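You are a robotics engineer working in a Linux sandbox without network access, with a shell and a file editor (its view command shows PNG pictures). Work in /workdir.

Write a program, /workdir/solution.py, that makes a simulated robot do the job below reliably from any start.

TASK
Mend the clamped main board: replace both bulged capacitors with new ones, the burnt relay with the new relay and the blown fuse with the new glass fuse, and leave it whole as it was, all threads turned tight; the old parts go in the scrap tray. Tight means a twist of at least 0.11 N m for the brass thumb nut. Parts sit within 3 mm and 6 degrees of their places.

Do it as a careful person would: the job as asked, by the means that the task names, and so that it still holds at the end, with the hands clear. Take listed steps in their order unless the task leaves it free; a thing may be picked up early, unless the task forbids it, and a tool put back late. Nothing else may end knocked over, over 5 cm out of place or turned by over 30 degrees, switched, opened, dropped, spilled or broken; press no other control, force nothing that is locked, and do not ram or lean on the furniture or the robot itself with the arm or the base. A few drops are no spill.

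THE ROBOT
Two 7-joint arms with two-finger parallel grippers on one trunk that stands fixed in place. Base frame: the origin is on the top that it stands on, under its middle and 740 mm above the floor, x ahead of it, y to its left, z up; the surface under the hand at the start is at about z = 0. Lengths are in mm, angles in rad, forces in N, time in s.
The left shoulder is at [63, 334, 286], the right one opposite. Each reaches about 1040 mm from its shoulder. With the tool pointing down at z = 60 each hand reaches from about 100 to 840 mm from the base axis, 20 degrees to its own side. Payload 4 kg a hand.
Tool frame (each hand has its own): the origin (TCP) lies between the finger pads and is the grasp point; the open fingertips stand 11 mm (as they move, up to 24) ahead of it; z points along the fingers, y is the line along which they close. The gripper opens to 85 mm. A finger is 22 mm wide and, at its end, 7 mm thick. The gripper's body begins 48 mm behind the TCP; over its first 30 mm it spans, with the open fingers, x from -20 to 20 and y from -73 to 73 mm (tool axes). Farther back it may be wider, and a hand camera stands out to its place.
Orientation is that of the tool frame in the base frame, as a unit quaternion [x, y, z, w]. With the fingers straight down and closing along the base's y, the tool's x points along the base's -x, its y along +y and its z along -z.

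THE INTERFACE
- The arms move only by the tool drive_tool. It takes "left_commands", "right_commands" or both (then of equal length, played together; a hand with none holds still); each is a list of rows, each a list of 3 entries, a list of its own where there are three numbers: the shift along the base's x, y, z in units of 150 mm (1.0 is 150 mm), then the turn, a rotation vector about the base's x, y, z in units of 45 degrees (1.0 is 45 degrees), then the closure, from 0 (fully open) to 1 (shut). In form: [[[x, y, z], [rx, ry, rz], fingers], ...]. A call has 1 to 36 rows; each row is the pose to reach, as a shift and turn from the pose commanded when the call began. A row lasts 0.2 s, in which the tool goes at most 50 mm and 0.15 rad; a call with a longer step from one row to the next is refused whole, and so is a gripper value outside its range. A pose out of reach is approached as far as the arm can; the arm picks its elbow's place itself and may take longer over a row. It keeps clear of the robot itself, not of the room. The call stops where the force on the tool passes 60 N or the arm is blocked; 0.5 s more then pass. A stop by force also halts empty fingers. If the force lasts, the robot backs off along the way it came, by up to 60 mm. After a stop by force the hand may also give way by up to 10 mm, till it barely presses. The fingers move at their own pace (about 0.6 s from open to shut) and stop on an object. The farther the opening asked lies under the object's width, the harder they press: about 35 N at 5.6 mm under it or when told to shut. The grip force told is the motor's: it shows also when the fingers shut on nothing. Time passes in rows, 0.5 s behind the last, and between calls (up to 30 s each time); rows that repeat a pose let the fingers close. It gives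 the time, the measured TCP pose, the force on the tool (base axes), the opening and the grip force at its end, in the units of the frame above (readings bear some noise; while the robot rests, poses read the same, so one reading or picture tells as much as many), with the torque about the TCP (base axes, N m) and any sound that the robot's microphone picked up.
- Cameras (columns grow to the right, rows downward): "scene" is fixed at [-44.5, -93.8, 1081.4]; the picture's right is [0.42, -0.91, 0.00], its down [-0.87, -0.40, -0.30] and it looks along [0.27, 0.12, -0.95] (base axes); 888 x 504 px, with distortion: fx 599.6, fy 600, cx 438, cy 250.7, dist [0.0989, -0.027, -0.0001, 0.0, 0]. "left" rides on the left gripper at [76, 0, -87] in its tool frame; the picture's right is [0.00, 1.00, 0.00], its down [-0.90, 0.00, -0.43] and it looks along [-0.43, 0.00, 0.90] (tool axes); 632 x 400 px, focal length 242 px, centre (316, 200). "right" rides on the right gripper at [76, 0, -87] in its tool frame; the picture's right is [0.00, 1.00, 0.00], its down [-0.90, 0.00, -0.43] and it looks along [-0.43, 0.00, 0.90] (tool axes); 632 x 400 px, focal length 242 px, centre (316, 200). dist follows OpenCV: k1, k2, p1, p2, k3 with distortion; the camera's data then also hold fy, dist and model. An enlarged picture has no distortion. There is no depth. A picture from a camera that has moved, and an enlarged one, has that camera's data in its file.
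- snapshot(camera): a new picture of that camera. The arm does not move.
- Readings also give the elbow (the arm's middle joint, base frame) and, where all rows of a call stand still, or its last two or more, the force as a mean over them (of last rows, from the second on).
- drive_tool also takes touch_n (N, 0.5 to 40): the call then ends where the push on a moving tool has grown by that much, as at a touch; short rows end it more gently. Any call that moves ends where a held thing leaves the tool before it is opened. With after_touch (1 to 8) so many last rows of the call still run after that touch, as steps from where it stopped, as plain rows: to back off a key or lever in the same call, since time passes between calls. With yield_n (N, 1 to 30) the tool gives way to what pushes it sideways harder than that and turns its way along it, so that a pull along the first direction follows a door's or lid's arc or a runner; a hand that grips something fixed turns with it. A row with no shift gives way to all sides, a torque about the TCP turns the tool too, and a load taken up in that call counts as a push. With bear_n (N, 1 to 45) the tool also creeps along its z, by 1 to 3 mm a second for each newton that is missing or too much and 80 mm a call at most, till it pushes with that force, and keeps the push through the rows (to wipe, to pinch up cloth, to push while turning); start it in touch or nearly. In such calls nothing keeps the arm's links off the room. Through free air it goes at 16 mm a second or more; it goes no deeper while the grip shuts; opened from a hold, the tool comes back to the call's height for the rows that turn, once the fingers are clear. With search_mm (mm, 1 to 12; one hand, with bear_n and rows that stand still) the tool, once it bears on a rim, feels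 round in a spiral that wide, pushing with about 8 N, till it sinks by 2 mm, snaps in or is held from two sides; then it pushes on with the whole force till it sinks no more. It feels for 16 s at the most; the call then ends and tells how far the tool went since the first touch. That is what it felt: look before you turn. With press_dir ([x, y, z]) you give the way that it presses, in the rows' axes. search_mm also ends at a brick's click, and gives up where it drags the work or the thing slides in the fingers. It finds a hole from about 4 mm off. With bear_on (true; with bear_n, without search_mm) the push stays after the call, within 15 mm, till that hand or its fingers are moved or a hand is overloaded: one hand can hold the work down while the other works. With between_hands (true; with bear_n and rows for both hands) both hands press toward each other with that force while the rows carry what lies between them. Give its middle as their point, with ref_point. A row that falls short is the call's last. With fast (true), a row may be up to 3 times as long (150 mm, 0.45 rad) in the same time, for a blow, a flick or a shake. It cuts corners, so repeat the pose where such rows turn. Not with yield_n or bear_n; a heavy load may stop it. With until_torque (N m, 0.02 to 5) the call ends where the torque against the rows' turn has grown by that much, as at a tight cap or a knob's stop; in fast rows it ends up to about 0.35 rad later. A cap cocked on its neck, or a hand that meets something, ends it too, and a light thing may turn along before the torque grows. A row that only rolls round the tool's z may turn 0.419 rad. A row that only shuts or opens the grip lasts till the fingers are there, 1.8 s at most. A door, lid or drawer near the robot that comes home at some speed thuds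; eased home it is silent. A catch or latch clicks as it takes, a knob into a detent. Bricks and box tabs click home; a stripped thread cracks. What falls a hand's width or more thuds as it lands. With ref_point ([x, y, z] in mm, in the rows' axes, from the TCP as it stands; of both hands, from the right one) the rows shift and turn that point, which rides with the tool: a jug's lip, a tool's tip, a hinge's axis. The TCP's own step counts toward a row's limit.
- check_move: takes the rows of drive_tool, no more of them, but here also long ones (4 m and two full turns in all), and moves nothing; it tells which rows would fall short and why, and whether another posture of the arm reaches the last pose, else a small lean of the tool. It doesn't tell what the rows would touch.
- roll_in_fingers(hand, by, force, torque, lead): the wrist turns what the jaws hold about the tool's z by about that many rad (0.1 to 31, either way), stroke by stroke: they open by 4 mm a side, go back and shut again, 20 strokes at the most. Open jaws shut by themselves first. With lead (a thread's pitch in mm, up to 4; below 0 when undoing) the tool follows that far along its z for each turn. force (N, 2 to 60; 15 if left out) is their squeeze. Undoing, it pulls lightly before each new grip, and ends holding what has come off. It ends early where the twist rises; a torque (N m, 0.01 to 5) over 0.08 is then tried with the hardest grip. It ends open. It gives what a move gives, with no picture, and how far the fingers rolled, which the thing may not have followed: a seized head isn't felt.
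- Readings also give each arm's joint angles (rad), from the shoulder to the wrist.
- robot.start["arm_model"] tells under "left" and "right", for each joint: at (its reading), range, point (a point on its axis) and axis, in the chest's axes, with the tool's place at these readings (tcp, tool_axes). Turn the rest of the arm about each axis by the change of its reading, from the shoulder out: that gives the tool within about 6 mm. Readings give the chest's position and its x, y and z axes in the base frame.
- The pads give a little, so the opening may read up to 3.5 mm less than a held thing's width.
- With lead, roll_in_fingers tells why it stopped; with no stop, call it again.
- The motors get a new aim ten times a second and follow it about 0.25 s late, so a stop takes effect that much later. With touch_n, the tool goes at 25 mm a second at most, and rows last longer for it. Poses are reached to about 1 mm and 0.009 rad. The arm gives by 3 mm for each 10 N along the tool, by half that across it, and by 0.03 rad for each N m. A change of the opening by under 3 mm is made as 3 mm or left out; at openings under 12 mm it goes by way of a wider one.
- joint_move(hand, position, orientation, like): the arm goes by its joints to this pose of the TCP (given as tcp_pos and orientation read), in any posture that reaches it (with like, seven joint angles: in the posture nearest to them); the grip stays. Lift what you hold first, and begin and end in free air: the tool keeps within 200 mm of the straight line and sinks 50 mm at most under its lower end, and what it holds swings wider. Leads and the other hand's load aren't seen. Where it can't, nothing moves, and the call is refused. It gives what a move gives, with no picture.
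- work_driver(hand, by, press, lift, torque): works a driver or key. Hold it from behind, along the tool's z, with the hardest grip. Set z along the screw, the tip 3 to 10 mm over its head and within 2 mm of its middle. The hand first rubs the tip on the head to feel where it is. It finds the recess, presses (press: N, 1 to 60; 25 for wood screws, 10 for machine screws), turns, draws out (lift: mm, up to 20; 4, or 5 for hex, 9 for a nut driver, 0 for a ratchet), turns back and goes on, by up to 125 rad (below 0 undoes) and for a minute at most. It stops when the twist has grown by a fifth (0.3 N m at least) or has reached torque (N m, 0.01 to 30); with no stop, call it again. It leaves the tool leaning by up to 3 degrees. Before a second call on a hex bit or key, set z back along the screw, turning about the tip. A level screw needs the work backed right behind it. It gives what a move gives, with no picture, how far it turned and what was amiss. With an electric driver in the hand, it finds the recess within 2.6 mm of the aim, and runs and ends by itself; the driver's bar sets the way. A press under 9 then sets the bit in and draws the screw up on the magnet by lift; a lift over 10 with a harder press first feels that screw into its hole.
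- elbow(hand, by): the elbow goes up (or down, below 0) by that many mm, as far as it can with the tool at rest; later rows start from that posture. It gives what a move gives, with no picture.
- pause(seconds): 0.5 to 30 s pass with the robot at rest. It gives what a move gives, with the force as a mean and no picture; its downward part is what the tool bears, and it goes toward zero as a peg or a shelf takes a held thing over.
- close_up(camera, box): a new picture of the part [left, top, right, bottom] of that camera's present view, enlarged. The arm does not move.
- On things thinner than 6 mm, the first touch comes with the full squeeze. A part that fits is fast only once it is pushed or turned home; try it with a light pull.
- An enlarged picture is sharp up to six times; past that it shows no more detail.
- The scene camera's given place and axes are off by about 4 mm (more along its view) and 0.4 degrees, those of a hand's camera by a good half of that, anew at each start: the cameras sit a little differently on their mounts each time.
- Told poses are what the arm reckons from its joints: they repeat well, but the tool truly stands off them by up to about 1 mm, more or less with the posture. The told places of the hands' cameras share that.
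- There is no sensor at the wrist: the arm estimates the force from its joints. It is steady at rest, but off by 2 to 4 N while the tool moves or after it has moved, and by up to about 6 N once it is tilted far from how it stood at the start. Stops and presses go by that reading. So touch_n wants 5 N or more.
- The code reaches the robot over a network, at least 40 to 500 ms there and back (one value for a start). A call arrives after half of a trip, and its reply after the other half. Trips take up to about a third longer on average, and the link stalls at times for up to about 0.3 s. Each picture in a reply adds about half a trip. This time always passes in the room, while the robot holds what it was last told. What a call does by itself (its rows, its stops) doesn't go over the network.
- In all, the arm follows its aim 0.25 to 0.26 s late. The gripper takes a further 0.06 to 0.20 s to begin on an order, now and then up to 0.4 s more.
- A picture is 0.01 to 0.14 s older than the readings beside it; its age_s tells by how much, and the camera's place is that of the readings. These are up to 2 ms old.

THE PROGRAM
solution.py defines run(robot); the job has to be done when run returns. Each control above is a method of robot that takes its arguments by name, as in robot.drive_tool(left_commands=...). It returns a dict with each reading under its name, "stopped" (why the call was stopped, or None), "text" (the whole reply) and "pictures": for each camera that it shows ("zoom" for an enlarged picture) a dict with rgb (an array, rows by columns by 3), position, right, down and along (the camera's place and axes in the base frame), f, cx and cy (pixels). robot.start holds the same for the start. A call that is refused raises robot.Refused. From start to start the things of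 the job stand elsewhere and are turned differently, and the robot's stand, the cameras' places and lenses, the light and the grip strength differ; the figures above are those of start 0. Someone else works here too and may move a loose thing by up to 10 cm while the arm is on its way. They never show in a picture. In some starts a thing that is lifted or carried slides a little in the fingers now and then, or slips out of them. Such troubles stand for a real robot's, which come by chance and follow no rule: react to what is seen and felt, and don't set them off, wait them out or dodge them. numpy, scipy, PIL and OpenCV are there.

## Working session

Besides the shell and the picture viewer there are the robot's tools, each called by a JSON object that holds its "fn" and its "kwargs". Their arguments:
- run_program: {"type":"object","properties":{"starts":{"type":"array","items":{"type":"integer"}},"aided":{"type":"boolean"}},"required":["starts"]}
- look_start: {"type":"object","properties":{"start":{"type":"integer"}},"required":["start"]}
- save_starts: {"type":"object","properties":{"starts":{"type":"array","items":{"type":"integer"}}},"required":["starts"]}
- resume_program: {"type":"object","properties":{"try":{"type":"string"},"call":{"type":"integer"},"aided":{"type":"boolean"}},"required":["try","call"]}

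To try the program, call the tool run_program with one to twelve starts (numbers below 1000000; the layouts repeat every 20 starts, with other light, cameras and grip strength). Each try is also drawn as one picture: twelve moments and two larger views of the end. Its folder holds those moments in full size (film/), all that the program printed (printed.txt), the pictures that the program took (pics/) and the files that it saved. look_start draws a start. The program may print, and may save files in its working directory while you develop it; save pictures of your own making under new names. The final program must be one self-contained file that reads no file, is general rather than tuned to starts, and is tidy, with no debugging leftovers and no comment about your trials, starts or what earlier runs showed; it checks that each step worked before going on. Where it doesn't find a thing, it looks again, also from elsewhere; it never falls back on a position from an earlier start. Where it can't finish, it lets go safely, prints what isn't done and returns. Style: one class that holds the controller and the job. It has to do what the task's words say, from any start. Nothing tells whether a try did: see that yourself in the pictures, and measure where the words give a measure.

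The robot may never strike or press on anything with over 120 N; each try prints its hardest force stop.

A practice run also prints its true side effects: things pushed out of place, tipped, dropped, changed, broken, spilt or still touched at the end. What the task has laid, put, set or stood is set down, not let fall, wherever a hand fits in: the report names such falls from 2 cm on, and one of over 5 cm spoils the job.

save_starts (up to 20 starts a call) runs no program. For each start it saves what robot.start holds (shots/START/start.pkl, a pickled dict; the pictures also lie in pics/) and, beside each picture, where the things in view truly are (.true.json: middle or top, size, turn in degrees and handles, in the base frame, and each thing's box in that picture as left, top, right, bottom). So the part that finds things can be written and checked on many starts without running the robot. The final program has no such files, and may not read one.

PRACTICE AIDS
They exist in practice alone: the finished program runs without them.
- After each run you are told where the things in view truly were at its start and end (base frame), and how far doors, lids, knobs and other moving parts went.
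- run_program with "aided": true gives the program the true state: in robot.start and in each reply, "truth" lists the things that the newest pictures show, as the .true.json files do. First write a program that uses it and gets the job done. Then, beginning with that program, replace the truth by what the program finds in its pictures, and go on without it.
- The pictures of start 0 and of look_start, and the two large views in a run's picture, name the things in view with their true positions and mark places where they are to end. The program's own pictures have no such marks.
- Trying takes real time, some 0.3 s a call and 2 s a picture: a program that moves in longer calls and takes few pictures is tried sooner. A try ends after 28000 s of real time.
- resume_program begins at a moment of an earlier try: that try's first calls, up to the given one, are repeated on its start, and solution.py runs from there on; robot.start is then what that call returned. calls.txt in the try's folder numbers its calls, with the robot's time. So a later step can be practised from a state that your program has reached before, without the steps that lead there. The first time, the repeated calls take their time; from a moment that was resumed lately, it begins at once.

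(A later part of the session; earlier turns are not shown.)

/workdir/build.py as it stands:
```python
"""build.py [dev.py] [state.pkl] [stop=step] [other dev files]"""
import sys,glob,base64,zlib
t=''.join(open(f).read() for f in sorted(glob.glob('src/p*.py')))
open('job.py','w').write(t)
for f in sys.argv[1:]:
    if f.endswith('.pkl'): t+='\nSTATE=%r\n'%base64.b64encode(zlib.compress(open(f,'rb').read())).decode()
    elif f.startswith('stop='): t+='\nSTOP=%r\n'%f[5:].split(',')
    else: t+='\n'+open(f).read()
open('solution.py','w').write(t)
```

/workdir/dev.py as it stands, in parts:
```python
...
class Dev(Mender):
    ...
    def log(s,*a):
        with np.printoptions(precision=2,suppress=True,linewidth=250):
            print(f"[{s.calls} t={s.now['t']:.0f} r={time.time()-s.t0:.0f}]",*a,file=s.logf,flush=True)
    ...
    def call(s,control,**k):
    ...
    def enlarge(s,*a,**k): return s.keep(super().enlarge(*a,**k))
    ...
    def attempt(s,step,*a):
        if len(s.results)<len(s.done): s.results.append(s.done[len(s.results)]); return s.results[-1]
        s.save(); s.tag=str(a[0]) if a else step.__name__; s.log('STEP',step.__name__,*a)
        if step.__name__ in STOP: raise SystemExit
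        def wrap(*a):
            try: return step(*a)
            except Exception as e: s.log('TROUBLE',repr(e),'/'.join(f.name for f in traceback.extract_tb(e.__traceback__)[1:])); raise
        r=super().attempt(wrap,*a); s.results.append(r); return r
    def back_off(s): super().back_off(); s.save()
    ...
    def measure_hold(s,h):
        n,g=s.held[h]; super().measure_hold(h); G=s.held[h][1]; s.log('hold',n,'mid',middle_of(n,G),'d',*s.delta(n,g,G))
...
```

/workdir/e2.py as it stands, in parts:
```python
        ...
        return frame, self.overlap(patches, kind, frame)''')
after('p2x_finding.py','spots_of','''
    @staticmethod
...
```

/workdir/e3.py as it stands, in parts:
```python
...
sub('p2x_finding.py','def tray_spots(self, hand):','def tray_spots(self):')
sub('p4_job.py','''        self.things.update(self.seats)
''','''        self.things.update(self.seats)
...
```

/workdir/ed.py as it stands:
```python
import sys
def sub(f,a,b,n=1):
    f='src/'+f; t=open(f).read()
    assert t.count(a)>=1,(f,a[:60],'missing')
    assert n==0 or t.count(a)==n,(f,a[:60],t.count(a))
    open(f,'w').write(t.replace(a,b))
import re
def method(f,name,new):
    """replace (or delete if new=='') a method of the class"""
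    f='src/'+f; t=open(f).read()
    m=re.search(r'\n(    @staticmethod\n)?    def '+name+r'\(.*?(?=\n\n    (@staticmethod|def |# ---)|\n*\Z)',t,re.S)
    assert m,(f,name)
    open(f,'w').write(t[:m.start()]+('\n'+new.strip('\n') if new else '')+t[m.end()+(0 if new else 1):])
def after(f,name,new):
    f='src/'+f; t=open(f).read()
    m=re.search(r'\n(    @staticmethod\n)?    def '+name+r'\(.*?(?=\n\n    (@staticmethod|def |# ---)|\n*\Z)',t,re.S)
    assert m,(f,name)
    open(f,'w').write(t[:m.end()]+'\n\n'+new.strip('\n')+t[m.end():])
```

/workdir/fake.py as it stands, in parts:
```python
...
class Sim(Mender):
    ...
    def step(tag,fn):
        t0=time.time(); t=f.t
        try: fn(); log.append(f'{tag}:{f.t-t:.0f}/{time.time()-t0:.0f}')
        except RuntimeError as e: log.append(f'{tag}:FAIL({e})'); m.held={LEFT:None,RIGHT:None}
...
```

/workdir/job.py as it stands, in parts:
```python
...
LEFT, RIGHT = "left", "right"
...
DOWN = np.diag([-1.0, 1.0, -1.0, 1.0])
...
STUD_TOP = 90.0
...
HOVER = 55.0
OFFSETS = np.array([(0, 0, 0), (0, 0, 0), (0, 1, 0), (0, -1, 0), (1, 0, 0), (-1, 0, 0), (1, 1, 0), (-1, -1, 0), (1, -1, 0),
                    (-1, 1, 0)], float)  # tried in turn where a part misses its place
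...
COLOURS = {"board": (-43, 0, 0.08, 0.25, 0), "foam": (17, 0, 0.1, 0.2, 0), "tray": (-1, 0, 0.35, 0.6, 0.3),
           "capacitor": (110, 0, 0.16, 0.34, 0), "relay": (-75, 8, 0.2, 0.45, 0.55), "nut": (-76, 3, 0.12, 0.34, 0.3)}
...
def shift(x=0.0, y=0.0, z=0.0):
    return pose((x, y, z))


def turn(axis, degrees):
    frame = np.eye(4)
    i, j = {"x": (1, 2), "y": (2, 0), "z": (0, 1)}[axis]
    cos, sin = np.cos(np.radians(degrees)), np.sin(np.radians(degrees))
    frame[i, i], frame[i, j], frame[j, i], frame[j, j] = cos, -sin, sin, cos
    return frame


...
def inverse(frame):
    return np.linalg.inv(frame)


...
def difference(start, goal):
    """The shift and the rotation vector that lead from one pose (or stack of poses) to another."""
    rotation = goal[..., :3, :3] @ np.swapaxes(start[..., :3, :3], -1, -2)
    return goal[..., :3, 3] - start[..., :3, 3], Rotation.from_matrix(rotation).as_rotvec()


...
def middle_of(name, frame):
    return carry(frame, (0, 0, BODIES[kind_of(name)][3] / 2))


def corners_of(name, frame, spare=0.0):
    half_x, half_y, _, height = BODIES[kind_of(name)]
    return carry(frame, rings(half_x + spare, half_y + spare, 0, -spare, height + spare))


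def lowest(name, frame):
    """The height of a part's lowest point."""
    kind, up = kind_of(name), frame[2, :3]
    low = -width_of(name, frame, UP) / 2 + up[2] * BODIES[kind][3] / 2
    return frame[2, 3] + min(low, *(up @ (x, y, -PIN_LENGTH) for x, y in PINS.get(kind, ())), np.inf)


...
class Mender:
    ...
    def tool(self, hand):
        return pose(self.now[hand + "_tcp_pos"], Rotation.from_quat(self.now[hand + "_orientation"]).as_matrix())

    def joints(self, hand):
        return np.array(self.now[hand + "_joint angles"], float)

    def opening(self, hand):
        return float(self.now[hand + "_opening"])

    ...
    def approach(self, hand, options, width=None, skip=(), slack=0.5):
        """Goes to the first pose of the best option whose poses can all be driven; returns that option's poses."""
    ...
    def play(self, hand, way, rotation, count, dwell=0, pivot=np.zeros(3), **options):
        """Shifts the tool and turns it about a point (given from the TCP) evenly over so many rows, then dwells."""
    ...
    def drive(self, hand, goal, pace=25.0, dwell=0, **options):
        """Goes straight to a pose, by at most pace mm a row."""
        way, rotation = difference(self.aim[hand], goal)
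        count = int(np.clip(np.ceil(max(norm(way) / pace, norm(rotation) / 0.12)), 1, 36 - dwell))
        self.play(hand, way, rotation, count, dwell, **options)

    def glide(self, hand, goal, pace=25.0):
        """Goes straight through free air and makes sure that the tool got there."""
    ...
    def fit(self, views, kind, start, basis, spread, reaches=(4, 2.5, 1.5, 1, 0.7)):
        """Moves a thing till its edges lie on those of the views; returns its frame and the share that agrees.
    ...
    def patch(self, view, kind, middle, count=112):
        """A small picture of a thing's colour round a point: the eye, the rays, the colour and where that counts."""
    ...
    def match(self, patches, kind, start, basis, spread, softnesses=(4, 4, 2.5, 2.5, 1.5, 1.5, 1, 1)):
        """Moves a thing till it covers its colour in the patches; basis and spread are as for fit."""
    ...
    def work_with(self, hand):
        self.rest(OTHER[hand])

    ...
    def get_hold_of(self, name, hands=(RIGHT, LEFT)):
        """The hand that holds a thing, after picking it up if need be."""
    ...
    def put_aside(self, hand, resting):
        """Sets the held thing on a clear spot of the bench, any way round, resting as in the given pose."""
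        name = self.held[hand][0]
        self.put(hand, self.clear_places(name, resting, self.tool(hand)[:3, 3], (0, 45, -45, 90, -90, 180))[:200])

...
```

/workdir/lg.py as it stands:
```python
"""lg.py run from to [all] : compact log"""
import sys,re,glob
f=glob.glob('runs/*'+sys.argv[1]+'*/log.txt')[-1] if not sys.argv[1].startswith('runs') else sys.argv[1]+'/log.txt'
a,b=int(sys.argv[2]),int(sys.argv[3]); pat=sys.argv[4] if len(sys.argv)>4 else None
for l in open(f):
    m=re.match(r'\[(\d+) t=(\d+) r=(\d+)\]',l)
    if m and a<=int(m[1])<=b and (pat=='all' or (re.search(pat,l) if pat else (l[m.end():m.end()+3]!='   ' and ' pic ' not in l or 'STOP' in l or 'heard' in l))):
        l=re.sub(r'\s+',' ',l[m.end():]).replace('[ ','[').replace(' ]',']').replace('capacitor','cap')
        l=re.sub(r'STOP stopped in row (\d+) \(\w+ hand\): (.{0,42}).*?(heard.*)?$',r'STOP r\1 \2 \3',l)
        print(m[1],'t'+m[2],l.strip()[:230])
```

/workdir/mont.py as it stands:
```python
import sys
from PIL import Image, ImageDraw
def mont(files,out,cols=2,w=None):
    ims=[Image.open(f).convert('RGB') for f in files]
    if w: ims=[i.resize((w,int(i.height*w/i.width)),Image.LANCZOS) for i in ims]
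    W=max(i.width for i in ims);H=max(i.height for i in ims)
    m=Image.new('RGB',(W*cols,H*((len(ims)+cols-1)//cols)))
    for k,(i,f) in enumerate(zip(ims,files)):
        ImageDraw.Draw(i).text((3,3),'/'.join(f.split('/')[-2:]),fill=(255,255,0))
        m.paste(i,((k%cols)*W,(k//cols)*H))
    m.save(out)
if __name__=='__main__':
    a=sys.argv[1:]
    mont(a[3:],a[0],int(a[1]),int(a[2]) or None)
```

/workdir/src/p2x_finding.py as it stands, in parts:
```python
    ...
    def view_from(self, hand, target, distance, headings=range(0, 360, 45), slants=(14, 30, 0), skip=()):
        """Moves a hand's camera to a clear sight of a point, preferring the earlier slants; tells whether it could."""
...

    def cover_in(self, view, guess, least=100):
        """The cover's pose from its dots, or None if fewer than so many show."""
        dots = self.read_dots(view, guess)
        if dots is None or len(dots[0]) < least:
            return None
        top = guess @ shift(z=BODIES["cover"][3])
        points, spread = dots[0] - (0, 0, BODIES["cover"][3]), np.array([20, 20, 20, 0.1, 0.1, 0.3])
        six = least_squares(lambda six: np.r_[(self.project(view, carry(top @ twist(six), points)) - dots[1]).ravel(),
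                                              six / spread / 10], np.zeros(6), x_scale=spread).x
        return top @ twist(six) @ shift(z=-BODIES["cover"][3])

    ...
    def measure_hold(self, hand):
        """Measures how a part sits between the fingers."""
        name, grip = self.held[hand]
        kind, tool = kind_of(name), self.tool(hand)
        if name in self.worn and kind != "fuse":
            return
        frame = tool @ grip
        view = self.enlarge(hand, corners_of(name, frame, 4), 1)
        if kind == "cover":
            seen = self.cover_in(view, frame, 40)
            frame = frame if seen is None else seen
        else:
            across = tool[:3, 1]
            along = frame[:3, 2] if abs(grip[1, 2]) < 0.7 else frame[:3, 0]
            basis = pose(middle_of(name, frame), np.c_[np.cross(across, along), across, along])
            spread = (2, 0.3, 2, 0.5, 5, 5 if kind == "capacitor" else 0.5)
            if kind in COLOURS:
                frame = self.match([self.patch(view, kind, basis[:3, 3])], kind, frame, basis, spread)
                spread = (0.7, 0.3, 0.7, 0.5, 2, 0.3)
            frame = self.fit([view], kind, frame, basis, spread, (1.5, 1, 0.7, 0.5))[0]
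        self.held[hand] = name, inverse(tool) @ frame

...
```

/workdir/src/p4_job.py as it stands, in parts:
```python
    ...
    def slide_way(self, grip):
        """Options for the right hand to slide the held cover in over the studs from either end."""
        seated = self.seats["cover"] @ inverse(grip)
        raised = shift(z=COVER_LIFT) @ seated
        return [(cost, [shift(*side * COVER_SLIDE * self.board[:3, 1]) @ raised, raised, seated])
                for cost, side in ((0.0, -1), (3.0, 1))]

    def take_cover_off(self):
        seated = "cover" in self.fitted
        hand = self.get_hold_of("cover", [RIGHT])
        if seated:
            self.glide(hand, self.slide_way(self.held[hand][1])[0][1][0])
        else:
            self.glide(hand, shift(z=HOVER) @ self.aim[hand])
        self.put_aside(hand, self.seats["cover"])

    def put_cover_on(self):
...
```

View /workdir/v/a.png

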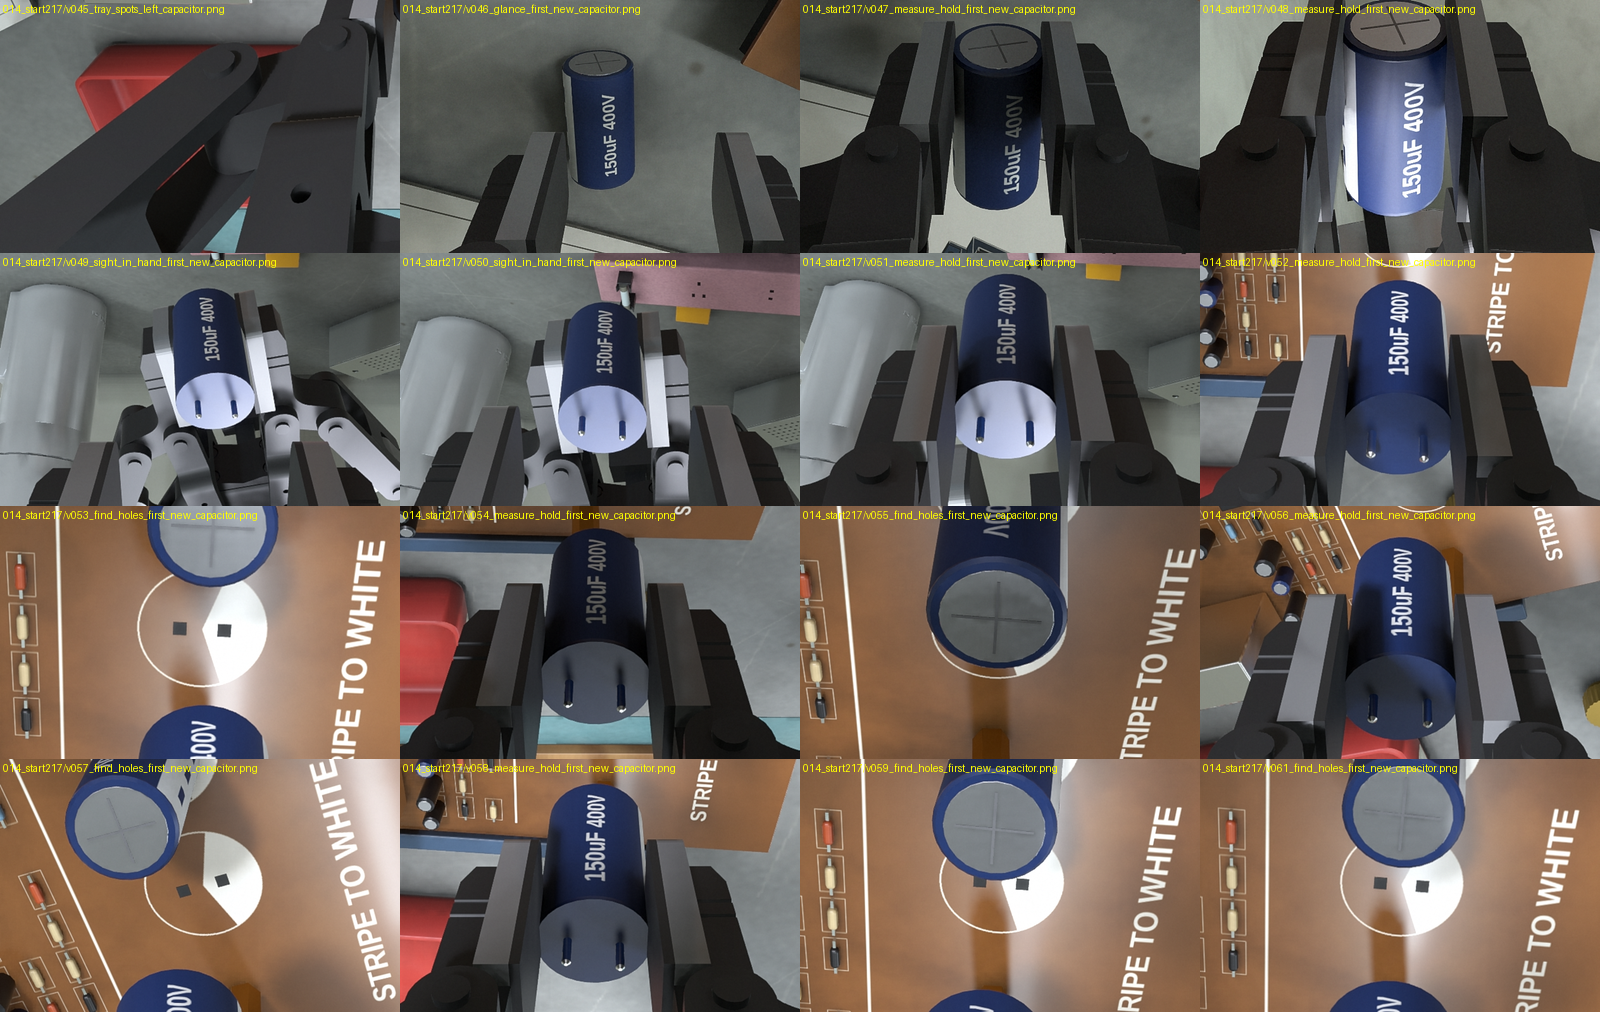

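```bash
cd /workdir && for r in 205 208; do echo == $r; python3 lg.py 014_start$r 45 300 'STEP|TROUBLE|FOUND|STOP|REFUSED|hold|glance|sight' | grep -v ' pic ' | cut -c1-190 | head -34; done; echo; python3 lg.py 014_start217 556 720 'STEP|TROUBLE|FOUND|heard|STOP|holes|REFUSED|hold|sight|glance' | grep -v ' pic ' | cut -c1-190
```

```text
== 205
59 t146 FOUND second new cap [469.63 -282.39 11.] z [0.04 -1. 0.] x [0.7 0.03 -0.71]
70 t165 FOUND new relay [159.92 38.72 7.] z [0.99 -0.13 -0.] x [-0.13 -0.99 -0.]
70 t165 STEP take_nut_off left nut
120 t290 hold left nut mid [1.16 -0.36 19.61] d [1.5 -0.36 0.] [0.05 -3.58 0.02]
124 t295 STEP take_nut_off right nut
174 t419 hold right nut mid [1.55 -0.11 19.08] d [0.51 -0.11 0.08] [-0.49 -3.68 -0.02]
178 t424 STEP take_cover_off
181 t430 glance cover True [0. 0. 0.] [0. 0. -0.]
191 t442 d r 9 take_cover_off [284.8 -41. 105.2] F [-13.6 -7.5 17.9] Tz 0.02 op 40.4 STOP r6 the force on the tool passed its limit at
191 t442 TROUBLE RuntimeError('the cover slipped out of the right hand') take_cover_off/glide/drive/play/check_hold
196 t446 FOUND cover [289.09 17.45 59.14] z [-0.01 0.01 1.] x [1. -0.01 0.01]
199 t450 glance cover True [0.04 13.27 0.24] [0.41 0.31 -0.02]
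201 t451 glance cover True [-0.02 0.06 -0.01] [-0. -0. 0.01]
211 t468 hold cover mid [-0.01 -0.31 23.35] d [-0.12 -0.31 -0.38] [0.62 -0.06 -0.19]
215 t473 STEP find_bulged
217 t476 STEP scrap left cap
221 t490 glance left cap True [0.08 0.26 0.] [0. 0. 0.12]
227 t497 hold left cap mid [-0.06 -0. 23.7] d [0. 0. 0.] [0. 0. 0.]
232 t504 hold left cap mid [-0.06 -0. 23.7] d [0. 0. 0.] [0. 0. 0.]
236 t509 STEP plug_in first new cap left cap
236 t509 TROUBLE RuntimeError('no hand can get at the first new cap') plug_in/fetch/get_hold_of
246 t523 FOUND first new cap [359.75 -183.02 11.] z [-0.96 0.29 0.] x [0.29 0.96 0.]
246 t523 TROUBLE RuntimeError('no hand can get at the first new cap') plug_in/fetch/get_hold_of
254 t542 FOUND first new cap [359.59 -182.89 11.] z [-0.96 0.29 -0.] x [0.29 0.96 0.01]
254 t542 TROUBLE RuntimeError('no hand can get at the first new cap') plug_in/fetch/get_hold_of
262 t561 FOUND first new cap [359.45 -182.78 11.] z [-0.96 0.29 0.] x [0.29 0.96 0.01]
262 t561 TROUBLE RuntimeError('no hand can get at the first new cap') plug_in/fetch/get_hold_of
270 t581 FOUND first new cap [359.51 -182.79 11.] z [-0.96 0.29 -0.] x [0.29 0.96 0.01]
270 t581 TROUBLE RuntimeError('no hand can get at the first new cap') plug_in/fetch/get_hold_of
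278 t602 FOUND first new cap [359.56 -182.89 11.] z [-0.96 0.29 -0.] x [0.29 0.96 0.01]
278 t602 TROUBLE RuntimeError('no hand can get at the first new cap') plug_in/fetch/get_hold_of
== 208
49 t106 FOUND second new cap [153.76 -77.77 11.] z [-0.24 -0.97 -0.] x [-0.97 0.24 0.02]
61 t135 FOUND new relay [416.46 -66.65 7.] z [0.32 0.95 -0.] x [0.95 -0.32 -0.]
61 t135 STEP take_nut_off left nut
111 t266 hold left nut mid [0.8 -0.74 22.55] d [-0.5 -0.74 2.95] [-1.17 1.05 0.08]
115 t272 STEP take_nut_off right nut
163 t400 hold right nut mid [1.11 -0.2 17.71] d [1.72 -0.2 0.3] [-0.06 1.42 0.]
165 t404 d r 4 put/put_aside [350.7 -329.1 26.4] F [1.4 0.9 4.8] Tz 0.18 op 18.7 STOP r4 the force on the tool changed by as much a
167 t408 STEP take_cover_off
170 t415 glance cover True [0. 0. 0.] [0. 0. -0.]
179 t430 hold cover mid [-0.67 -0.07 23.72] d [-0.5 -0.07 0.07] [0.29 0.09 0.15]
183 t435 STEP find_bulged
185 t439 STEP scrap left cap
189 t452 glance left cap True [0.33 0.04 0.] [0. 0. -0.1]
199 t464 hold left cap mid [-0.1 -0. 23.6] d [0. 0. 0.] [0. 0. 0.]
204 t473 hold left cap mid [-0.1 -0. 23.6] d [0. 0. 0.] [0. 0. 0.]
208 t478 STEP plug_in first new cap left cap
209 t479 TROUBLE NoWay('the left hand has no free way') plug_in/fetch/get_hold_of/pick_up/take/reach_for/approach
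211 t482 TROUBLE NoWay('the left hand has no free way') plug_in/fetch/get_hold_of/pick_up/take/reach_for/approach
212 t483 TROUBLE NoWay('the left hand has no free way') plug_in/fetch/get_hold_of/pick_up/take/reach_for/approach
213 t484 TROUBLE NoWay('the left hand has no free way') plug_in/fetch/get_hold_of/pick_up/take/reach_for/approach
214 t485 TROUBLE NoWay('the left hand has no free way') plug_in/fetch/get_hold_of/pick_up/take/reach_for/approach
215 t486 TROUBLE NoWay('the left hand has no free way') plug_in/fetch/get_hold_of/pick_up/take/reach_for/approach

561 t1167 hold right cap mid [-0.13 0. 24.] d [0. 0. 0.] [0. 0. 0.]
565 t1172 STEP plug_in second new cap right cap
572 t1185 glance second new cap True [-0.22 0.08 -0.25] [-0.07 0.24 0.38]
579 t1192 hold second new cap mid [-18.54 0.46 16.98] d [-1.86 0.46 2.5] [0.69 -8.13 0.82]
588 t1221 hold second new cap mid [-29.65 -0.14 18.41] d [-11.1 -0.61 1.43] [-4.77 27.33 -0.95]
589 t1221 sight second new cap [6.57 -2.46 -0.43] [2.75 8.15 -0.59]
591 t1224 sight second new cap [3.66 -0.53 -1.23] [4.2 10.83 0.57]
599 t1234 hold second new cap mid [-0.07 -0.29 25.38] d [-0.11 -0.29 2.16] [0.21 1.3 0.]
602 t1246 REFUSED joint_move it found no way there; nothing moved
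606 t1253 hold second new cap mid [-0.08 0.56 25.36] d [-0.01 0.85 -0.02] [-0.42 0.11 -10.59]
607 t1253 holes [289.33 62.72 35.5] [-0.3 0.2 0.]
619 t1268 hold second new cap mid [-0.94 0.49 29.02] d [-0.86 -0.07 3.66] [-0.23 0.17 -3.24]
620 t1268 holes [289.33 62.52 35.5] [-0.3 -0. 0.]
630 t1283 d l 5 press_home/plug_in [289.6 61.1 81.1] F [1.2 1.7 11.6] Tz 0.03 op 21.1 heard: snap stops so far: 1, the hardest at 60 N
633 t1287 STEP scrap relay
635 t1289 glance relay True [-0.63 -0. 0.] [0. 0. 0.18]
644 t1300 d l 4 take/pick_up [289.6 27. 85.] F [2.1 -0.7 0.4] Tz -0.3 op 27.9 heard: pop stops so far: 1, the hardest at 60 N
645 t1301 hold relay mid [-0.02 -0. 22.6] d [0. 0. 0.] [0. 0. 0.]
651 t1310 hold relay mid [-0.02 -0. 22.6] d [0. 0. 0.] [0. 0. 0.]
655 t1315 STEP plug_in new relay relay
659 t1324 glance new relay True [0.42 -5.86 -1.52] [8.82 -0.26 -0.32]
670 t1336 hold new relay mid [2.1 0.31 20.94] d [2.56 0.31 0.06] [0.57 -7.66 -0.41]
673 t1342 hold new relay mid [3.02 -0.85 20.47] d [0.92 -1.16 -0.47] [0.16 0.69 0.01]
686 t1367 FOUND new relay [281.24 -278.07 7.] z [1. -0.01 -0.] x [0.01 1. -0.]
691 t1381 glance new relay True [-0.6 0.4 0.48] [-0.1 -0.08 0.22]
702 t1393 hold new relay mid [-15.85 0.83 20.71] d [-1.57 0.83 2.82] [0.21 4.34 0.53]
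710 t1415 hold new relay mid [-18.42 1.41 32.49] d [-2.57 0.58 11.77] [0.12 37.11 -0.08]
711 t1415 sight new relay [2.21 8.99 7.62] [-79.65 -152.91 31.18]
713 t1419 TROUBLE RuntimeError('the right hand was held up: None') plug_in/fetch/hand_over/glide
715 t1425 hold new relay mid [-24.17 0.79 23.93] d [-5.75 -0.62 -8.56] [0.58 -20.7 -1.98]
```

```bash
cd /workdir && python3 lg.py 014_start205 178 196 all | grep -v ' pic ' | cut -c1-140;  python3 lg.py 014_start217 578 590 all | grep -v ' pic ' | cut -c1-140; python3 lg.py 014_start217 701 711 all | grep -v ' pic ' | cut -c1-140; R=runs/014_start217; ls $R/*second*.png $R/*new_relay*.png | xargs -n1 basename | cut -c1-12 | tr '\n' ' ' | cut -c1-900
```

```text
178 t424 d r 3 release/put [130. 149.4 81.8] F [0.4 0.3 -0.1] Tz 0.08 op 30.4
178 t424 STEP take_cover_off
179 t425 d r 1 set_fingers/reach_for [130.1 149.4 82.1] F [0.2 0.3 -0.1] Tz 0.05 op 64.4
180 t426 j r 0 approach/reach_for [129.3 149.1 122.1] F [1.4 -0.4 0.7] Tz 0.06 op 64.4
181 t430 j r 0 approach/reach_for [290.3 30.1 138.9] F [1.2 1. 0.2] Tz 0.18 op 64.4
181 t430 glance cover True [0. 0. 0.] [0. 0. -0.]
182 t431 d r 1 reach_for/take [290.3 29.9 138.5] F [1.3 0.3 0.3] Tz 0.15 op 64.4
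183 t432 d r 2 reach_for/take [289.9 29.6 107.1] F [0.8 -0.1 1.1] Tz 0.04 op 64.4
184 t433 d r 5 reach_for/take [289.5 30.3 83.3] F [0.9 0.1 0.9] Tz 0.07 op 64.4
185 t434 d r 2 settle/reach_for [290.9 29.6 83.5] F [1.3 0. 0.1] Tz 0.07 op 64.4
186 t435 d r 2 settle/reach_for [289.6 30. 83.2] F [1.2 -0.3 0.3] Tz 0.13 op 64.4
187 t436 d r 2 settle/reach_for [289.6 29.9 83.2] F [0.5 -0.3 0.4] Tz 0.03 op 64.4
188 t437 d r 2 settle/reach_for [289.6 29.9 83.1] F [0.5 -0.3 0.4] Tz 0.03 op 64.4
189 t439 d r 1 set_fingers/close_on [290.7 29.9 83.5] F [-0.1 -0.9 -0.1] Tz 0.12 op 52.0
190 t440 d r 4 take/pick_up [290.4 29.7 96.1] F [1.4 -0.2 -0.2] Tz 0.02 op 52.0
191 t442 d r 9 take_cover_off [284.8 -41. 105.2] F [-13.6 -7.5 17.9] Tz 0.02 op 40.4 STOP r6 the force on the tool passed its limit at
191 t442 TROUBLE RuntimeError('the cover slipped out of the right hand') take_cover_off/glide/drive/play/check_hold
192 t444 d r 1 set_fingers/back_off [284.5 -40.5 107.7] F [2.1 -0.6 0.6] Tz 0.1 op 62.0 stops so far: 1, the hardest at 60 N
193 t446 d r 6 back_off/back_off [290.1 -38.2 157.3] F [0.2 0.7 -0.4] Tz -0.06 op 62.0 stops so far: 1, the hardest at 60 N
196 t446 FOUND cover [289.09 17.45 59.14] z [-0.01 0.01 1.] x [1. -0.01 0.01]
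578 t1192 d r 2 take/pick_up [146.2 49.9 80.1] F [-2.5 1.5 -1.8] Tz -0.39 op 21.6 stops so far: 1, the hardest at 60 N
579 t1192 hold second new cap mid [-18.54 0.46 16.98] d [-1.86 0.46 2.5] [0.69 -8.13 0.82]
580 t1194 d l 1 set_fingers/hand_over [380.8 483.4 369.5] F [1.4 -1.1 0.8] Tz -0.11 op 34.3 stops so far: 1, the hardest at 60 N
581 t1201 j r 0 meet/hand_over [183.3 -196.1 115.7] F [-1.6 3.5 0.8] Tz -0.24 op 21.6 stops so far: 1, the hardest at 60 N
582 t1210 j l 0 meet/hand_over [272.2 44.7 392.] F [-0.7 -1. -1.9] Tz 0.06 op 34.3 stops so far: 1, the hardest at 60 N
583 t1211 j l 0 meet/hand_over [189.5 51.1 366.] F [-0.2 -2.6 -1.8] Tz 0.13 op 34.3 stops so far: 1, the hardest at 60 N
584 t1213 j l 0 meet/hand_over [111.1 127. 258.5] F [0.1 -2.3 2.2] Tz 0.29 op 34.3 stops so far: 1, the hardest at 60 N
585 t1216 j l 0 meet/hand_over [66.2 181.9 299.3] F [0.2 -2.2 0.7] Tz 0.07 op 34.3 stops so far: 1, the hardest at 60 N
586 t1218 j l 0 meet/hand_over [-192.5 65. 201.4] F [-0.7 -1.2 -1.6] Tz 0.13 op 34.3 stops so far: 1, the hardest at 60 N
587 t1221 j l 0 meet/hand_over [99.2 -172.8 155.9] F [0. -3.3 -1.7] Tz 0.24 op 34.3 stops so far: 1, the hardest at 60 N
588 t1221 hold second new cap mid [-29.65 -0.14 18.41] d [-11.1 -0.61 1.43] [-4.77 27.33 -0.95]
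589 t1221 sight second new cap [6.57 -2.46 -0.43] [2.75 8.15 -0.59]
590 t1224 d l 3 hand_over/fetch [106.3 -173.2 130.] F [0.1 -2. 0.7] Tz 0.1 op 34.3 stops so far: 1, the hardest at 60 N
701 t1393 d l 2 take/pick_up [266.4 -277.3 80.1] F [0.8 0.2 -2.2] Tz -0.12 op 27.9 stops so far: 1, the hardest at 60 N
702 t1393 hold new relay mid [-15.85 0.83 20.71] d [-1.57 0.83 2.82] [0.21 4.34 0.53]
703 t1394 d r 1 set_fingers/hand_over [405.1 -416.7 369.9] F [-3. -0.1 -1.3] Tz -0.31 op 40.7 stops so far: 1, the hardest at 60 N
704 t1399 j l 0 meet/hand_over [266.9 -276.3 169.5] F [-0.8 -0.3 -1.1] Tz -0.16 op 27.9 stops so far: 1, the hardest at 60 N
705 t1403 j l 0 meet/hand_over [321.9 -19.9 126.4] F [1.9 1. 0.1] Tz -0.06 op 27.9 stops so far: 1, the hardest at 60 N
706 t1407 j l 0 meet/hand_over [361.2 103.9 167.9] F [1.8 -0.6 -2.4] Tz -0.35 op 27.9 stops so far: 1, the hardest at 60 N
707 t1411 j r 0 meet/hand_over [394.7 -282.5 187.8] F [-1.9 -0.3 -1.2] Tz 0.05 op 40.7 stops so far: 1, the hardest at 60 N
708 t1413 j r 0 meet/hand_over [388.7 -130. 154.] F [-1.9 -2.3 -1.6] Tz -0.2 op 40.7 stops so far: 1, the hardest at 60 N
709 t1415 j r 0 meet/hand_over [324.4 41. 231.6] F [-0.5 -1.2 -3.4] Tz -0.5 op 40.7 stops so far: 1, the hardest at 60 N
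710 t1415 hold new relay mid [-18.42 1.41 32.49] d [-2.57 0.58 11.77] [0.12 37.11 -0.08]
711 t1415 sight new relay [2.21 8.99 7.62] [-79.65 -152.91 31.18]
v119_glance_ v120_measure v121_measure v122_sight_i v123_sight_i v124_measure v125_measure v126_find_ho v127_measure v128_find_ho v132_glance_ v133_measure v134_measure v135_search_ v136_search_ v137_search_ v138_examine v139_examine v140_examine v141_glance_ v142_measure v143_measure v144_sight_i v145_measure v146_search_ v147_search_ v148_search_ v149_examine v150_examine v151_examine v152_glance_ v153_measure v154_measure v155_search_ v156_search_ v157_search_ v158_examine v159_examine v160_examine v161_glance_ v162_measure v163_measure v164_search_ v165_search_ v166_search_ v167_examine v168_examine v169_examine v170_glance_ v171_measure v172_measure v173_sight_i v174_sight_i v175_measure v176_search_ v177_search_ v178_search_ v179_examine v180_examine v181_examine v182_glance_ v183_measure v184_measure v185_search_ v186_search_ v187_search_ v188_examine v189_examine v190_examine v19
```

```bash
cd /workdir && R=runs/014_start217; python3 mont.py v/a.png 4 400 $R/v119*.png $R/v12[0-7]*.png $R/v132*.png $R/v133*.png $R/v14[1-5]*.png
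```

```text
(no output)
```

View /workdir/v/a.png

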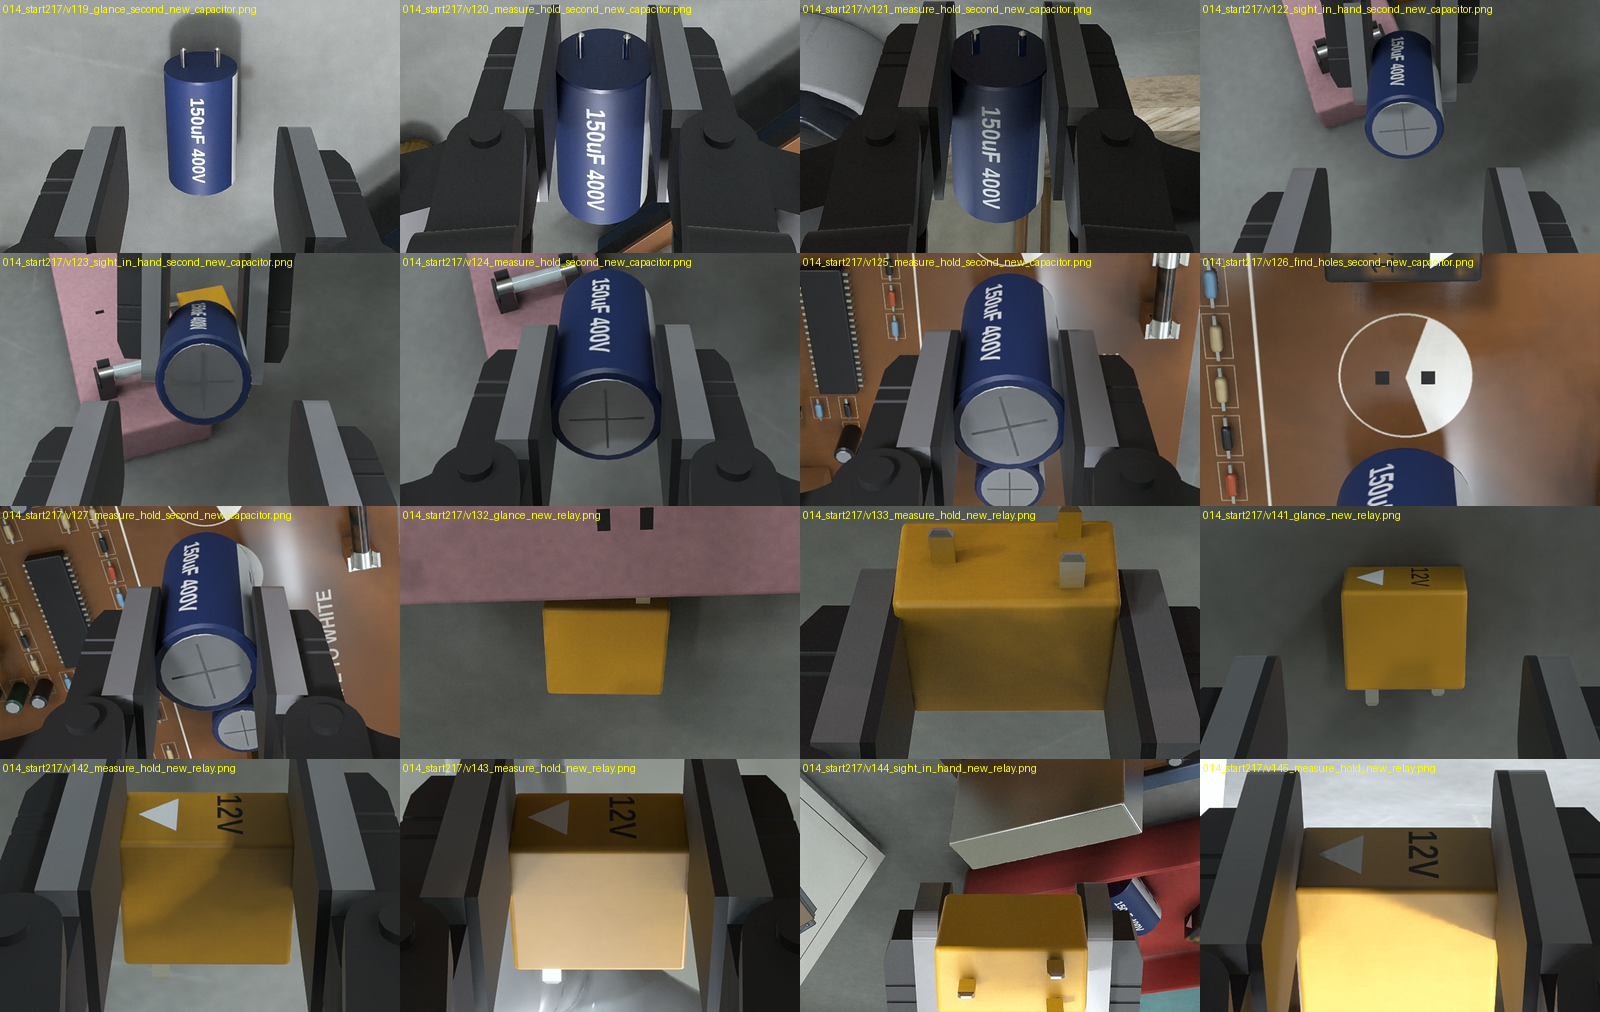

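```bash
cd /workdir && cat > e4.py <<'E'
from ed import *
method('p4_job.py','take_cover_off','''
    def lift_cover(self):
        """Takes the cover and raises it: just over the studs if it sits on them, else well clear of the board."""
        seated = "cover" in self.fitted
        self.get_hold_of("cover", [RIGHT])
        if not seated and lowest("cover", self.tool(RIGHT) @ self.held[RIGHT][1]) > 25:
            self.glide(RIGHT, shift(z=HOVER) @ self.aim[RIGHT])
        self.measure_hold(RIGHT)
        return seated

    def slide_cover(self, tool):
        self.drive(RIGHT, tool, pace=8, touch_n=12)
        if self.now["stopped"]:
            raise RuntimeError("the cover catches on something")

    def take_cover_off(self):
        if self.lift_cover():
            outside, over, _ = self.slide_way(self.held[RIGHT][1])[0][1]
            self.glide(RIGHT, over)
            self.slide_cover(outside)
        self.put_aside(RIGHT, self.seats["cover"])
''')
sub('p4_job.py','''        hand = self.get_hold_of("cover", [RIGHT])
        if lowest("cover", self.tool(hand) @ self.held[hand][1]) < STUD_TOP:
            self.glide(hand, shift(z=HOVER) @ self.aim[hand])
        self.measure_hold(hand)
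        way = self.approach(hand, self.slide_way(self.held[hand][1]), self.opening(hand) + 12, ["board", "studs"])
        self.glide(hand, way[1])
''','''        hand = RIGHT
        self.lift_cover()
        grip = self.held[hand][1]
        outside, over, _ = self.approach(hand, self.slide_way(grip), self.opening(hand) + 12, ["board", "studs"])
        self.measure_hold(hand)
        slid = grip @ inverse(self.held[hand][1])
        self.glide(hand, outside @ slid)
        self.slide_cover(over @ slid)
''')
sub('p2x_finding.py','def cover_in(self, view, guess, least=100):','def cover_in(self, view, guess, least=121):')
sub('p2x_finding.py','''            if kind in COLOURS:
                frame = self.match([self.patch(view, kind, basis[:3, 3])], kind, frame, basis, spread)
                spread = (0.7, 0.3, 0.7, 0.5, 2, 0.3)
            frame = self.fit([view], kind, frame, basis, spread, (1.5, 1, 0.7, 0.5))[0]''','''            frame = self.fit([view], kind, frame, basis, spread, (2.5, 1.5, 1, 0.7, 0.5))[0]''')
E
python3 e4.py; cat > d4.py <<'E'
NEW_PARTS=(); OFFSETS=OFFSETS[:4]
def limited(s,step,*a):
    for k in range(2):
        try: return step(*a)
        except (RuntimeError,s.robot.Refused) as e: print('Trouble',str(e)[:80]); s.back_off()
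    raise SystemExit
Mender.attempt=limited
def accuracy(s):
    h=RIGHT; s.work_with(h); T=s.board@shift(0,-18,160)@turn('z',90)@DOWN
    s.approach(h,[(0,[T,shift(z=-30)@T])])
    def go(d,n=1,dw=0):
        s.play(h,np.array(d,float),np.zeros(3),n,dw); w,r=difference(s.aim[h],s.tool(h)); s.log('ERR',d,n,dw,w,np.degrees(r),s.joints(h)*1000)
    for _ in range(3): go((0,0,0))
    go((0,0,0),1,5)
    for ax in range(3):
        for d in (.3,.3,.3,.3,-.3,-.3,-.3,-.3): go(tuple(np.eye(3)[ax]*d),1,1)
    for _ in range(3):
        go((0,0,-6),6,1); go((0,0,-2),2,1); go((0,0,-2),2,4); go((0,0,10),1,1)
    for _ in range(6): go((0,0,-1),1,0)
    s.call('pause',seconds=3); s.log('ERR',difference(s.aim[h],s.tool(h)))
def mend(s):
    c=tuple(np.round(s.robot.start['truth'][0]['centre'][:2])) if False else None
    s.attempt(s.set_up); c=tuple((s.board[:2,3]/10).round().astype(int)*10)
    if c in((240,30),(290,130)):
        if c==(240,30): s.attempt(lambda:accuracy(s))
        s.attempt(s.scrap,'fuse'); s.attempt(s.clip_in,'new fuse','fuse')
        s.view_from(LEFT,middle_of('fuse',s.seats['fuse']),160); s.enlarge(LEFT,corners_of('fuse',s.seats['fuse'],8))
    elif c==(190,80):
        s.attempt(s.take_nut_off,'right nut'); s.attempt(s.put_nut_on,'right nut')
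    else:
        for n in('left nut','right nut'): s.attempt(s.take_nut_off,n)
        s.attempt(s.take_cover_off); s.attempt(s.put_cover_on)
Dev.mend=mend
E
python3 build.py dev.py d4.py
```

```text
(no output)
```

{"fn": "run_program", "kwargs": {"starts": [220,221,222,226], "aided": true}}

```text
start 220: the program ran to its end; ended at 200 s after 127 calls; force stops 0; side effects: mb fuse is still touched; picture: runs/015_start220/film.png
truly, at the start (base frame, mm): shield cover middle [240.0, 30.0, 60.0], turned -90.0 degrees; filter capacitor middle [309.0, -311.0, 11.0], turned 36.0 degrees; filter capacitor middle [134.0, -269.0, 11.0], turned 42.0 degrees; relay middle [196.0, -131.0, 7.0], turned 106.0 degrees; glass fuse middle [194.0, -230.0, 31.0], turned -90.0 degrees; brass thumb nut middle [240.0, 119.0, 90.0], turned -90.0 degrees; brass thumb nut middle [240.0, -59.0, 90.0], turned -90.0 degrees; blown fuse middle [191.0, 30.0, 46.0], turned -90.0 degrees; scrap top [370.0, 280.0, 4.0], turned -90.0 degrees; main board leaflet middle [516.0, -33.0, 133.0], turned -98.0 degrees; scrap tray middle [370.0, 280.0, 14.0], turned -90.0 degrees; six-pole ring middle [285.0, 470.0, 21.0], turned -90.0 degrees; lock ring middle [430.0, 465.0, 6.0], turned -90.0 degrees; four-pole ring middle [205.0, 470.0, 21.0], turned -90.0 degrees; purity ring middle [285.0, 540.0, 21.0], turned -90.0 degrees; magnet sleeve middle [430.0, 540.0, 15.0], turned -90.0 degrees
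truly, at the end (base frame, mm): shield cover middle [240.0, 30.0, 60.0], turned -90.0 degrees; filter capacitor middle [309.0, -311.0, 11.0], turned 36.0 degrees; filter capacitor middle [134.0, -269.0, 11.0], turned 42.0 degrees; glass fuse middle [194.0, -230.0, 141.0], turned -90.0 degrees; brass thumb nut middle [240.0, 119.0, 90.0], turned -90.0 degrees; brass thumb nut middle [240.0, -59.0, 90.0], turned -90.0 degrees; blown fuse middle [352.0, 280.0, 7.0], turned 0.0 degrees; scrap top [370.0, 280.0, 4.0], turned -90.0 degrees; main board leaflet middle [516.0, -33.0, 133.0], turned -98.0 degrees
Trouble the left hand has no free way
Trouble the left hand has no free way
calls 127 t 200.1 real 270

start 221: the program ran to its end; ended at 245 s after 99 calls; force stops 0; side effects: none; picture: runs/015_start221/film.png
truly, at the start (base frame, mm): shield cover middle [290.0, 130.0, 60.0], turned -90.0 degrees; filter capacitor middle [469.0, -77.0, 11.0], turned 155.0 degrees; filter capacitor middle [158.0, -30.0, 11.0], turned 28.0 degrees; relay middle [377.0, -66.0, 7.0], turned -126.0 degrees; glass fuse middle [244.0, -130.0, 31.0], turned -90.0 degrees; brass thumb nut middle [290.0, 219.0, 90.0], turned -90.0 degrees; brass thumb nut middle [290.0, 41.0, 90.0], turned -90.0 degrees; blown fuse middle [241.0, 130.0, 46.0], turned -90.0 degrees; scrap top [420.0, 380.0, 4.0], turned -90.0 degrees; main board leaflet middle [620.0, 28.0, 133.0], turned -88.0 degrees; six-pole ring middle [335.0, 570.0, 21.0], turned -90.0 degrees; scrap tray middle [420.0, 380.0, 14.0], turned -90.0 degrees; lock ring middle [480.0, 565.0, 6.0], turned -90.0 degrees; four-pole ring middle [255.0, 570.0, 21.0], turned -90.0 degrees; purity ring middle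 [335.0, 640.0, 21.0], turned -90.0 degrees; button board middle [411.0, 680.0, 28.0], turned -90.0 degrees
truly, at the end (base frame, mm): shield cover middle [290.0, 130.0, 60.0], turned -90.0 degrees; filter capacitor middle [469.0, -77.0, 11.0], turned 155.0 degrees; filter capacitor middle [158.0, -30.0, 11.0], turned 28.0 degrees; relay middle [377.0, -66.0, 7.0], turned -126.0 degrees; glass fuse middle [241.0, 130.0, 46.0], turned 90.0 degrees; brass thumb nut middle [290.0, 219.0, 90.0], turned -90.0 degrees; brass thumb nut middle [290.0, 41.0, 90.0], turned -90.0 degrees; blown fuse middle [400.0, 382.0, 7.0], turned 0.0 degrees; scrap top [420.0, 380.0, 4.0], turned -90.0 degrees; scrap tray middle [420.0, 380.0, 14.0], turned -90.0 degrees; main board leaflet middle [620.0, 28.0, 133.0], turned -88.0 degrees; four-pole ring middle [255.0, 570.0, 21.0], turned -90.0 degrees; six-pole ring middle [335.0, 570.0, 21.0], turned -90.0 degrees
calls 98 t 243.7 real 321

start 222: the program ran to its end; ended at 442 s after 127 calls; force stops 0; side effects: none; picture: runs/015_start222/film.png
truly, at the start (base frame, mm): shield cover middle [190.0, 80.0, 60.0], turned -90.0 degrees; filter capacitor middle [318.0, -220.0, 11.0], turned -88.0 degrees; filter capacitor middle [88.0, -160.0, 11.0], turned 125.0 degrees; relay middle [100.0, -61.0, 7.0], turned -79.0 degrees; glass fuse middle [144.0, -180.0, 31.0], turned -90.0 degrees; brass thumb nut middle [190.0, 169.0, 90.0], turned -90.0 degrees; brass thumb nut middle [190.0, -9.0, 90.0], turned -90.0 degrees; blown fuse middle [141.0, 80.0, 46.0], turned -90.0 degrees; scrap top [320.0, 330.0, 4.0], turned -90.0 degrees; main board leaflet middle [497.0, 15.0, 133.0], turned -82.0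 degrees; television leaflet middle [528.0, 680.0, 133.0], turned -90.0 degrees; magnet sleeve middle [380.0, 590.0, 15.0], turned -90.0 degrees; lock ring middle [380.0, 515.0, 6.0], turned -90.0 degrees; button board middle [311.0, 630.0, 28.0], turned -90.0 degrees; yoke clamp middle [380.0, 661.0, 5.0], turned -90.0 degrees; six-pole ring middle [235.0, 520.0, 21.0], turned -90.0 degrees
truly, at the end (base frame, mm): shield cover middle [190.0, 80.0, 60.0], turned -90.0 degrees; filter capacitor middle [318.0, -220.0, 11.0], turned -88.0 degrees; filter capacitor middle [88.0, -160.0, 11.0], turned 125.0 degrees; relay middle [100.0, -61.0, 7.0], turned -79.0 degrees; glass fuse middle [144.0, -180.0, 31.0], turned -90.0 degrees; brass thumb nut middle [190.0, 169.0, 90.0], turned -90.0 degrees; brass thumb nut middle [190.0, -9.0, 90.0], turned 128.0 degrees; blown fuse middle [141.0, 80.0, 46.0], turned -90.0 degrees; scrap top [320.0, 330.0, 4.0], turned -90.0 degrees; main board leaflet middle [497.0, 15.0, 133.0], turned -82.0 degrees; lock ring middle [380.0, 515.0, 6.0], turned -90.0 degrees; magnet sleeve middle [380.0, 590.0, 15.0], turned -90.0 degrees; television leaflet middle [528.0, 680.0, 133.0], turned -90.0 degrees; button board middle [311.0, 630.0, 28.0], turned -90.0 degrees; six-pole ring middle [235.0, 520.0, 21.0], turned -90.0 degrees; purity ring middle [235.0, 590.0, 21.0], turned -90.0 degrees
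calls 127 t 442.4 real 625

start 226: the program ran to its end; ended at 463 s after 189 calls; force stops 0; side effects: none; picture: runs/015_start226/film.png
truly, at the start (base frame, mm): shield cover middle [290.0, 80.0, 60.0], turned -90.0 degrees; filter capacitor middle [486.0, -91.0, 11.0], turned -89.0 degrees; filter capacitor middle [292.0, -101.0, 11.0], turned 111.0 degrees; relay middle [345.0, -103.0, 7.0], turned -6.0 degrees; glass fuse middle [244.0, -180.0, 31.0], turned -90.0 degrees; brass thumb nut middle [290.0, 169.0, 90.0], turned -90.0 degrees; brass thumb nut middle [290.0, -9.0, 90.0], turned -90.0 degrees; blown fuse middle [241.0, 80.0, 46.0], turned -90.0 degrees; scrap top [420.0, 330.0, 4.0], turned -90.0 degrees; lock ring middle [480.0, 515.0, 6.0], turned -90.0 degrees; television leaflet middle [628.0, 680.0, 133.0], turned -90.0 degrees; magnet sleeve middle [480.0, 590.0, 15.0], turned -90.0 degrees; button board middle [411.0, 630.0, 28.0], turned -90.0 degrees; six-pole ring middle [335.0, 520.0, 21.0], turned -90.0 degrees; yoke clamp middle [480.0, 661.0, 5.0], turned -90.0 degrees; purity ring middle [335.0, 590.0, 21.0], turned -90.0 degrees
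truly, at the end (base frame, mm): shield cover middle [290.0, 81.0, 60.0], turned -90.0 degrees; filter capacitor middle [486.0, -91.0, 11.0], turned -89.0 degrees; filter capacitor middle [292.0, -101.0, 11.0], turned 111.0 degrees; relay middle [345.0, -103.0, 7.0], turned -6.0 degrees; glass fuse middle [244.0, -180.0, 31.0], turned -90.0 degrees; brass thumb nut middle [160.0, 170.0, 7.0], turned -57.0 degrees; brass thumb nut middle [160.0, 21.0, 7.0], turned -56.0 degrees; blown fuse middle [241.0, 80.0, 46.0], turned -90.0 degrees; scrap top [420.0, 330.0, 4.0], turned -90.0 degrees; scrap tray middle [420.0, 330.0, 14.0], turned -90.0 degrees; main board leaflet middle [621.0, 4.0, 133.0], turned -90.0 degrees; six-pole ring middle [335.0, 520.0, 21.0], turned -90.0 degrees; purity ring middle [335.0, 590.0, 21.0], turned -90.0 degrees; four-pole ring middle [255.0, 520.0, 21.0], turned -90.0 degrees; button board middle [411.0, 630.0, 28.0], turned -90.0 degrees; lock ring middle [480.0, 515.0, 6.0], turned -90.0 degrees
calls 189 t 463.2 real 650
```

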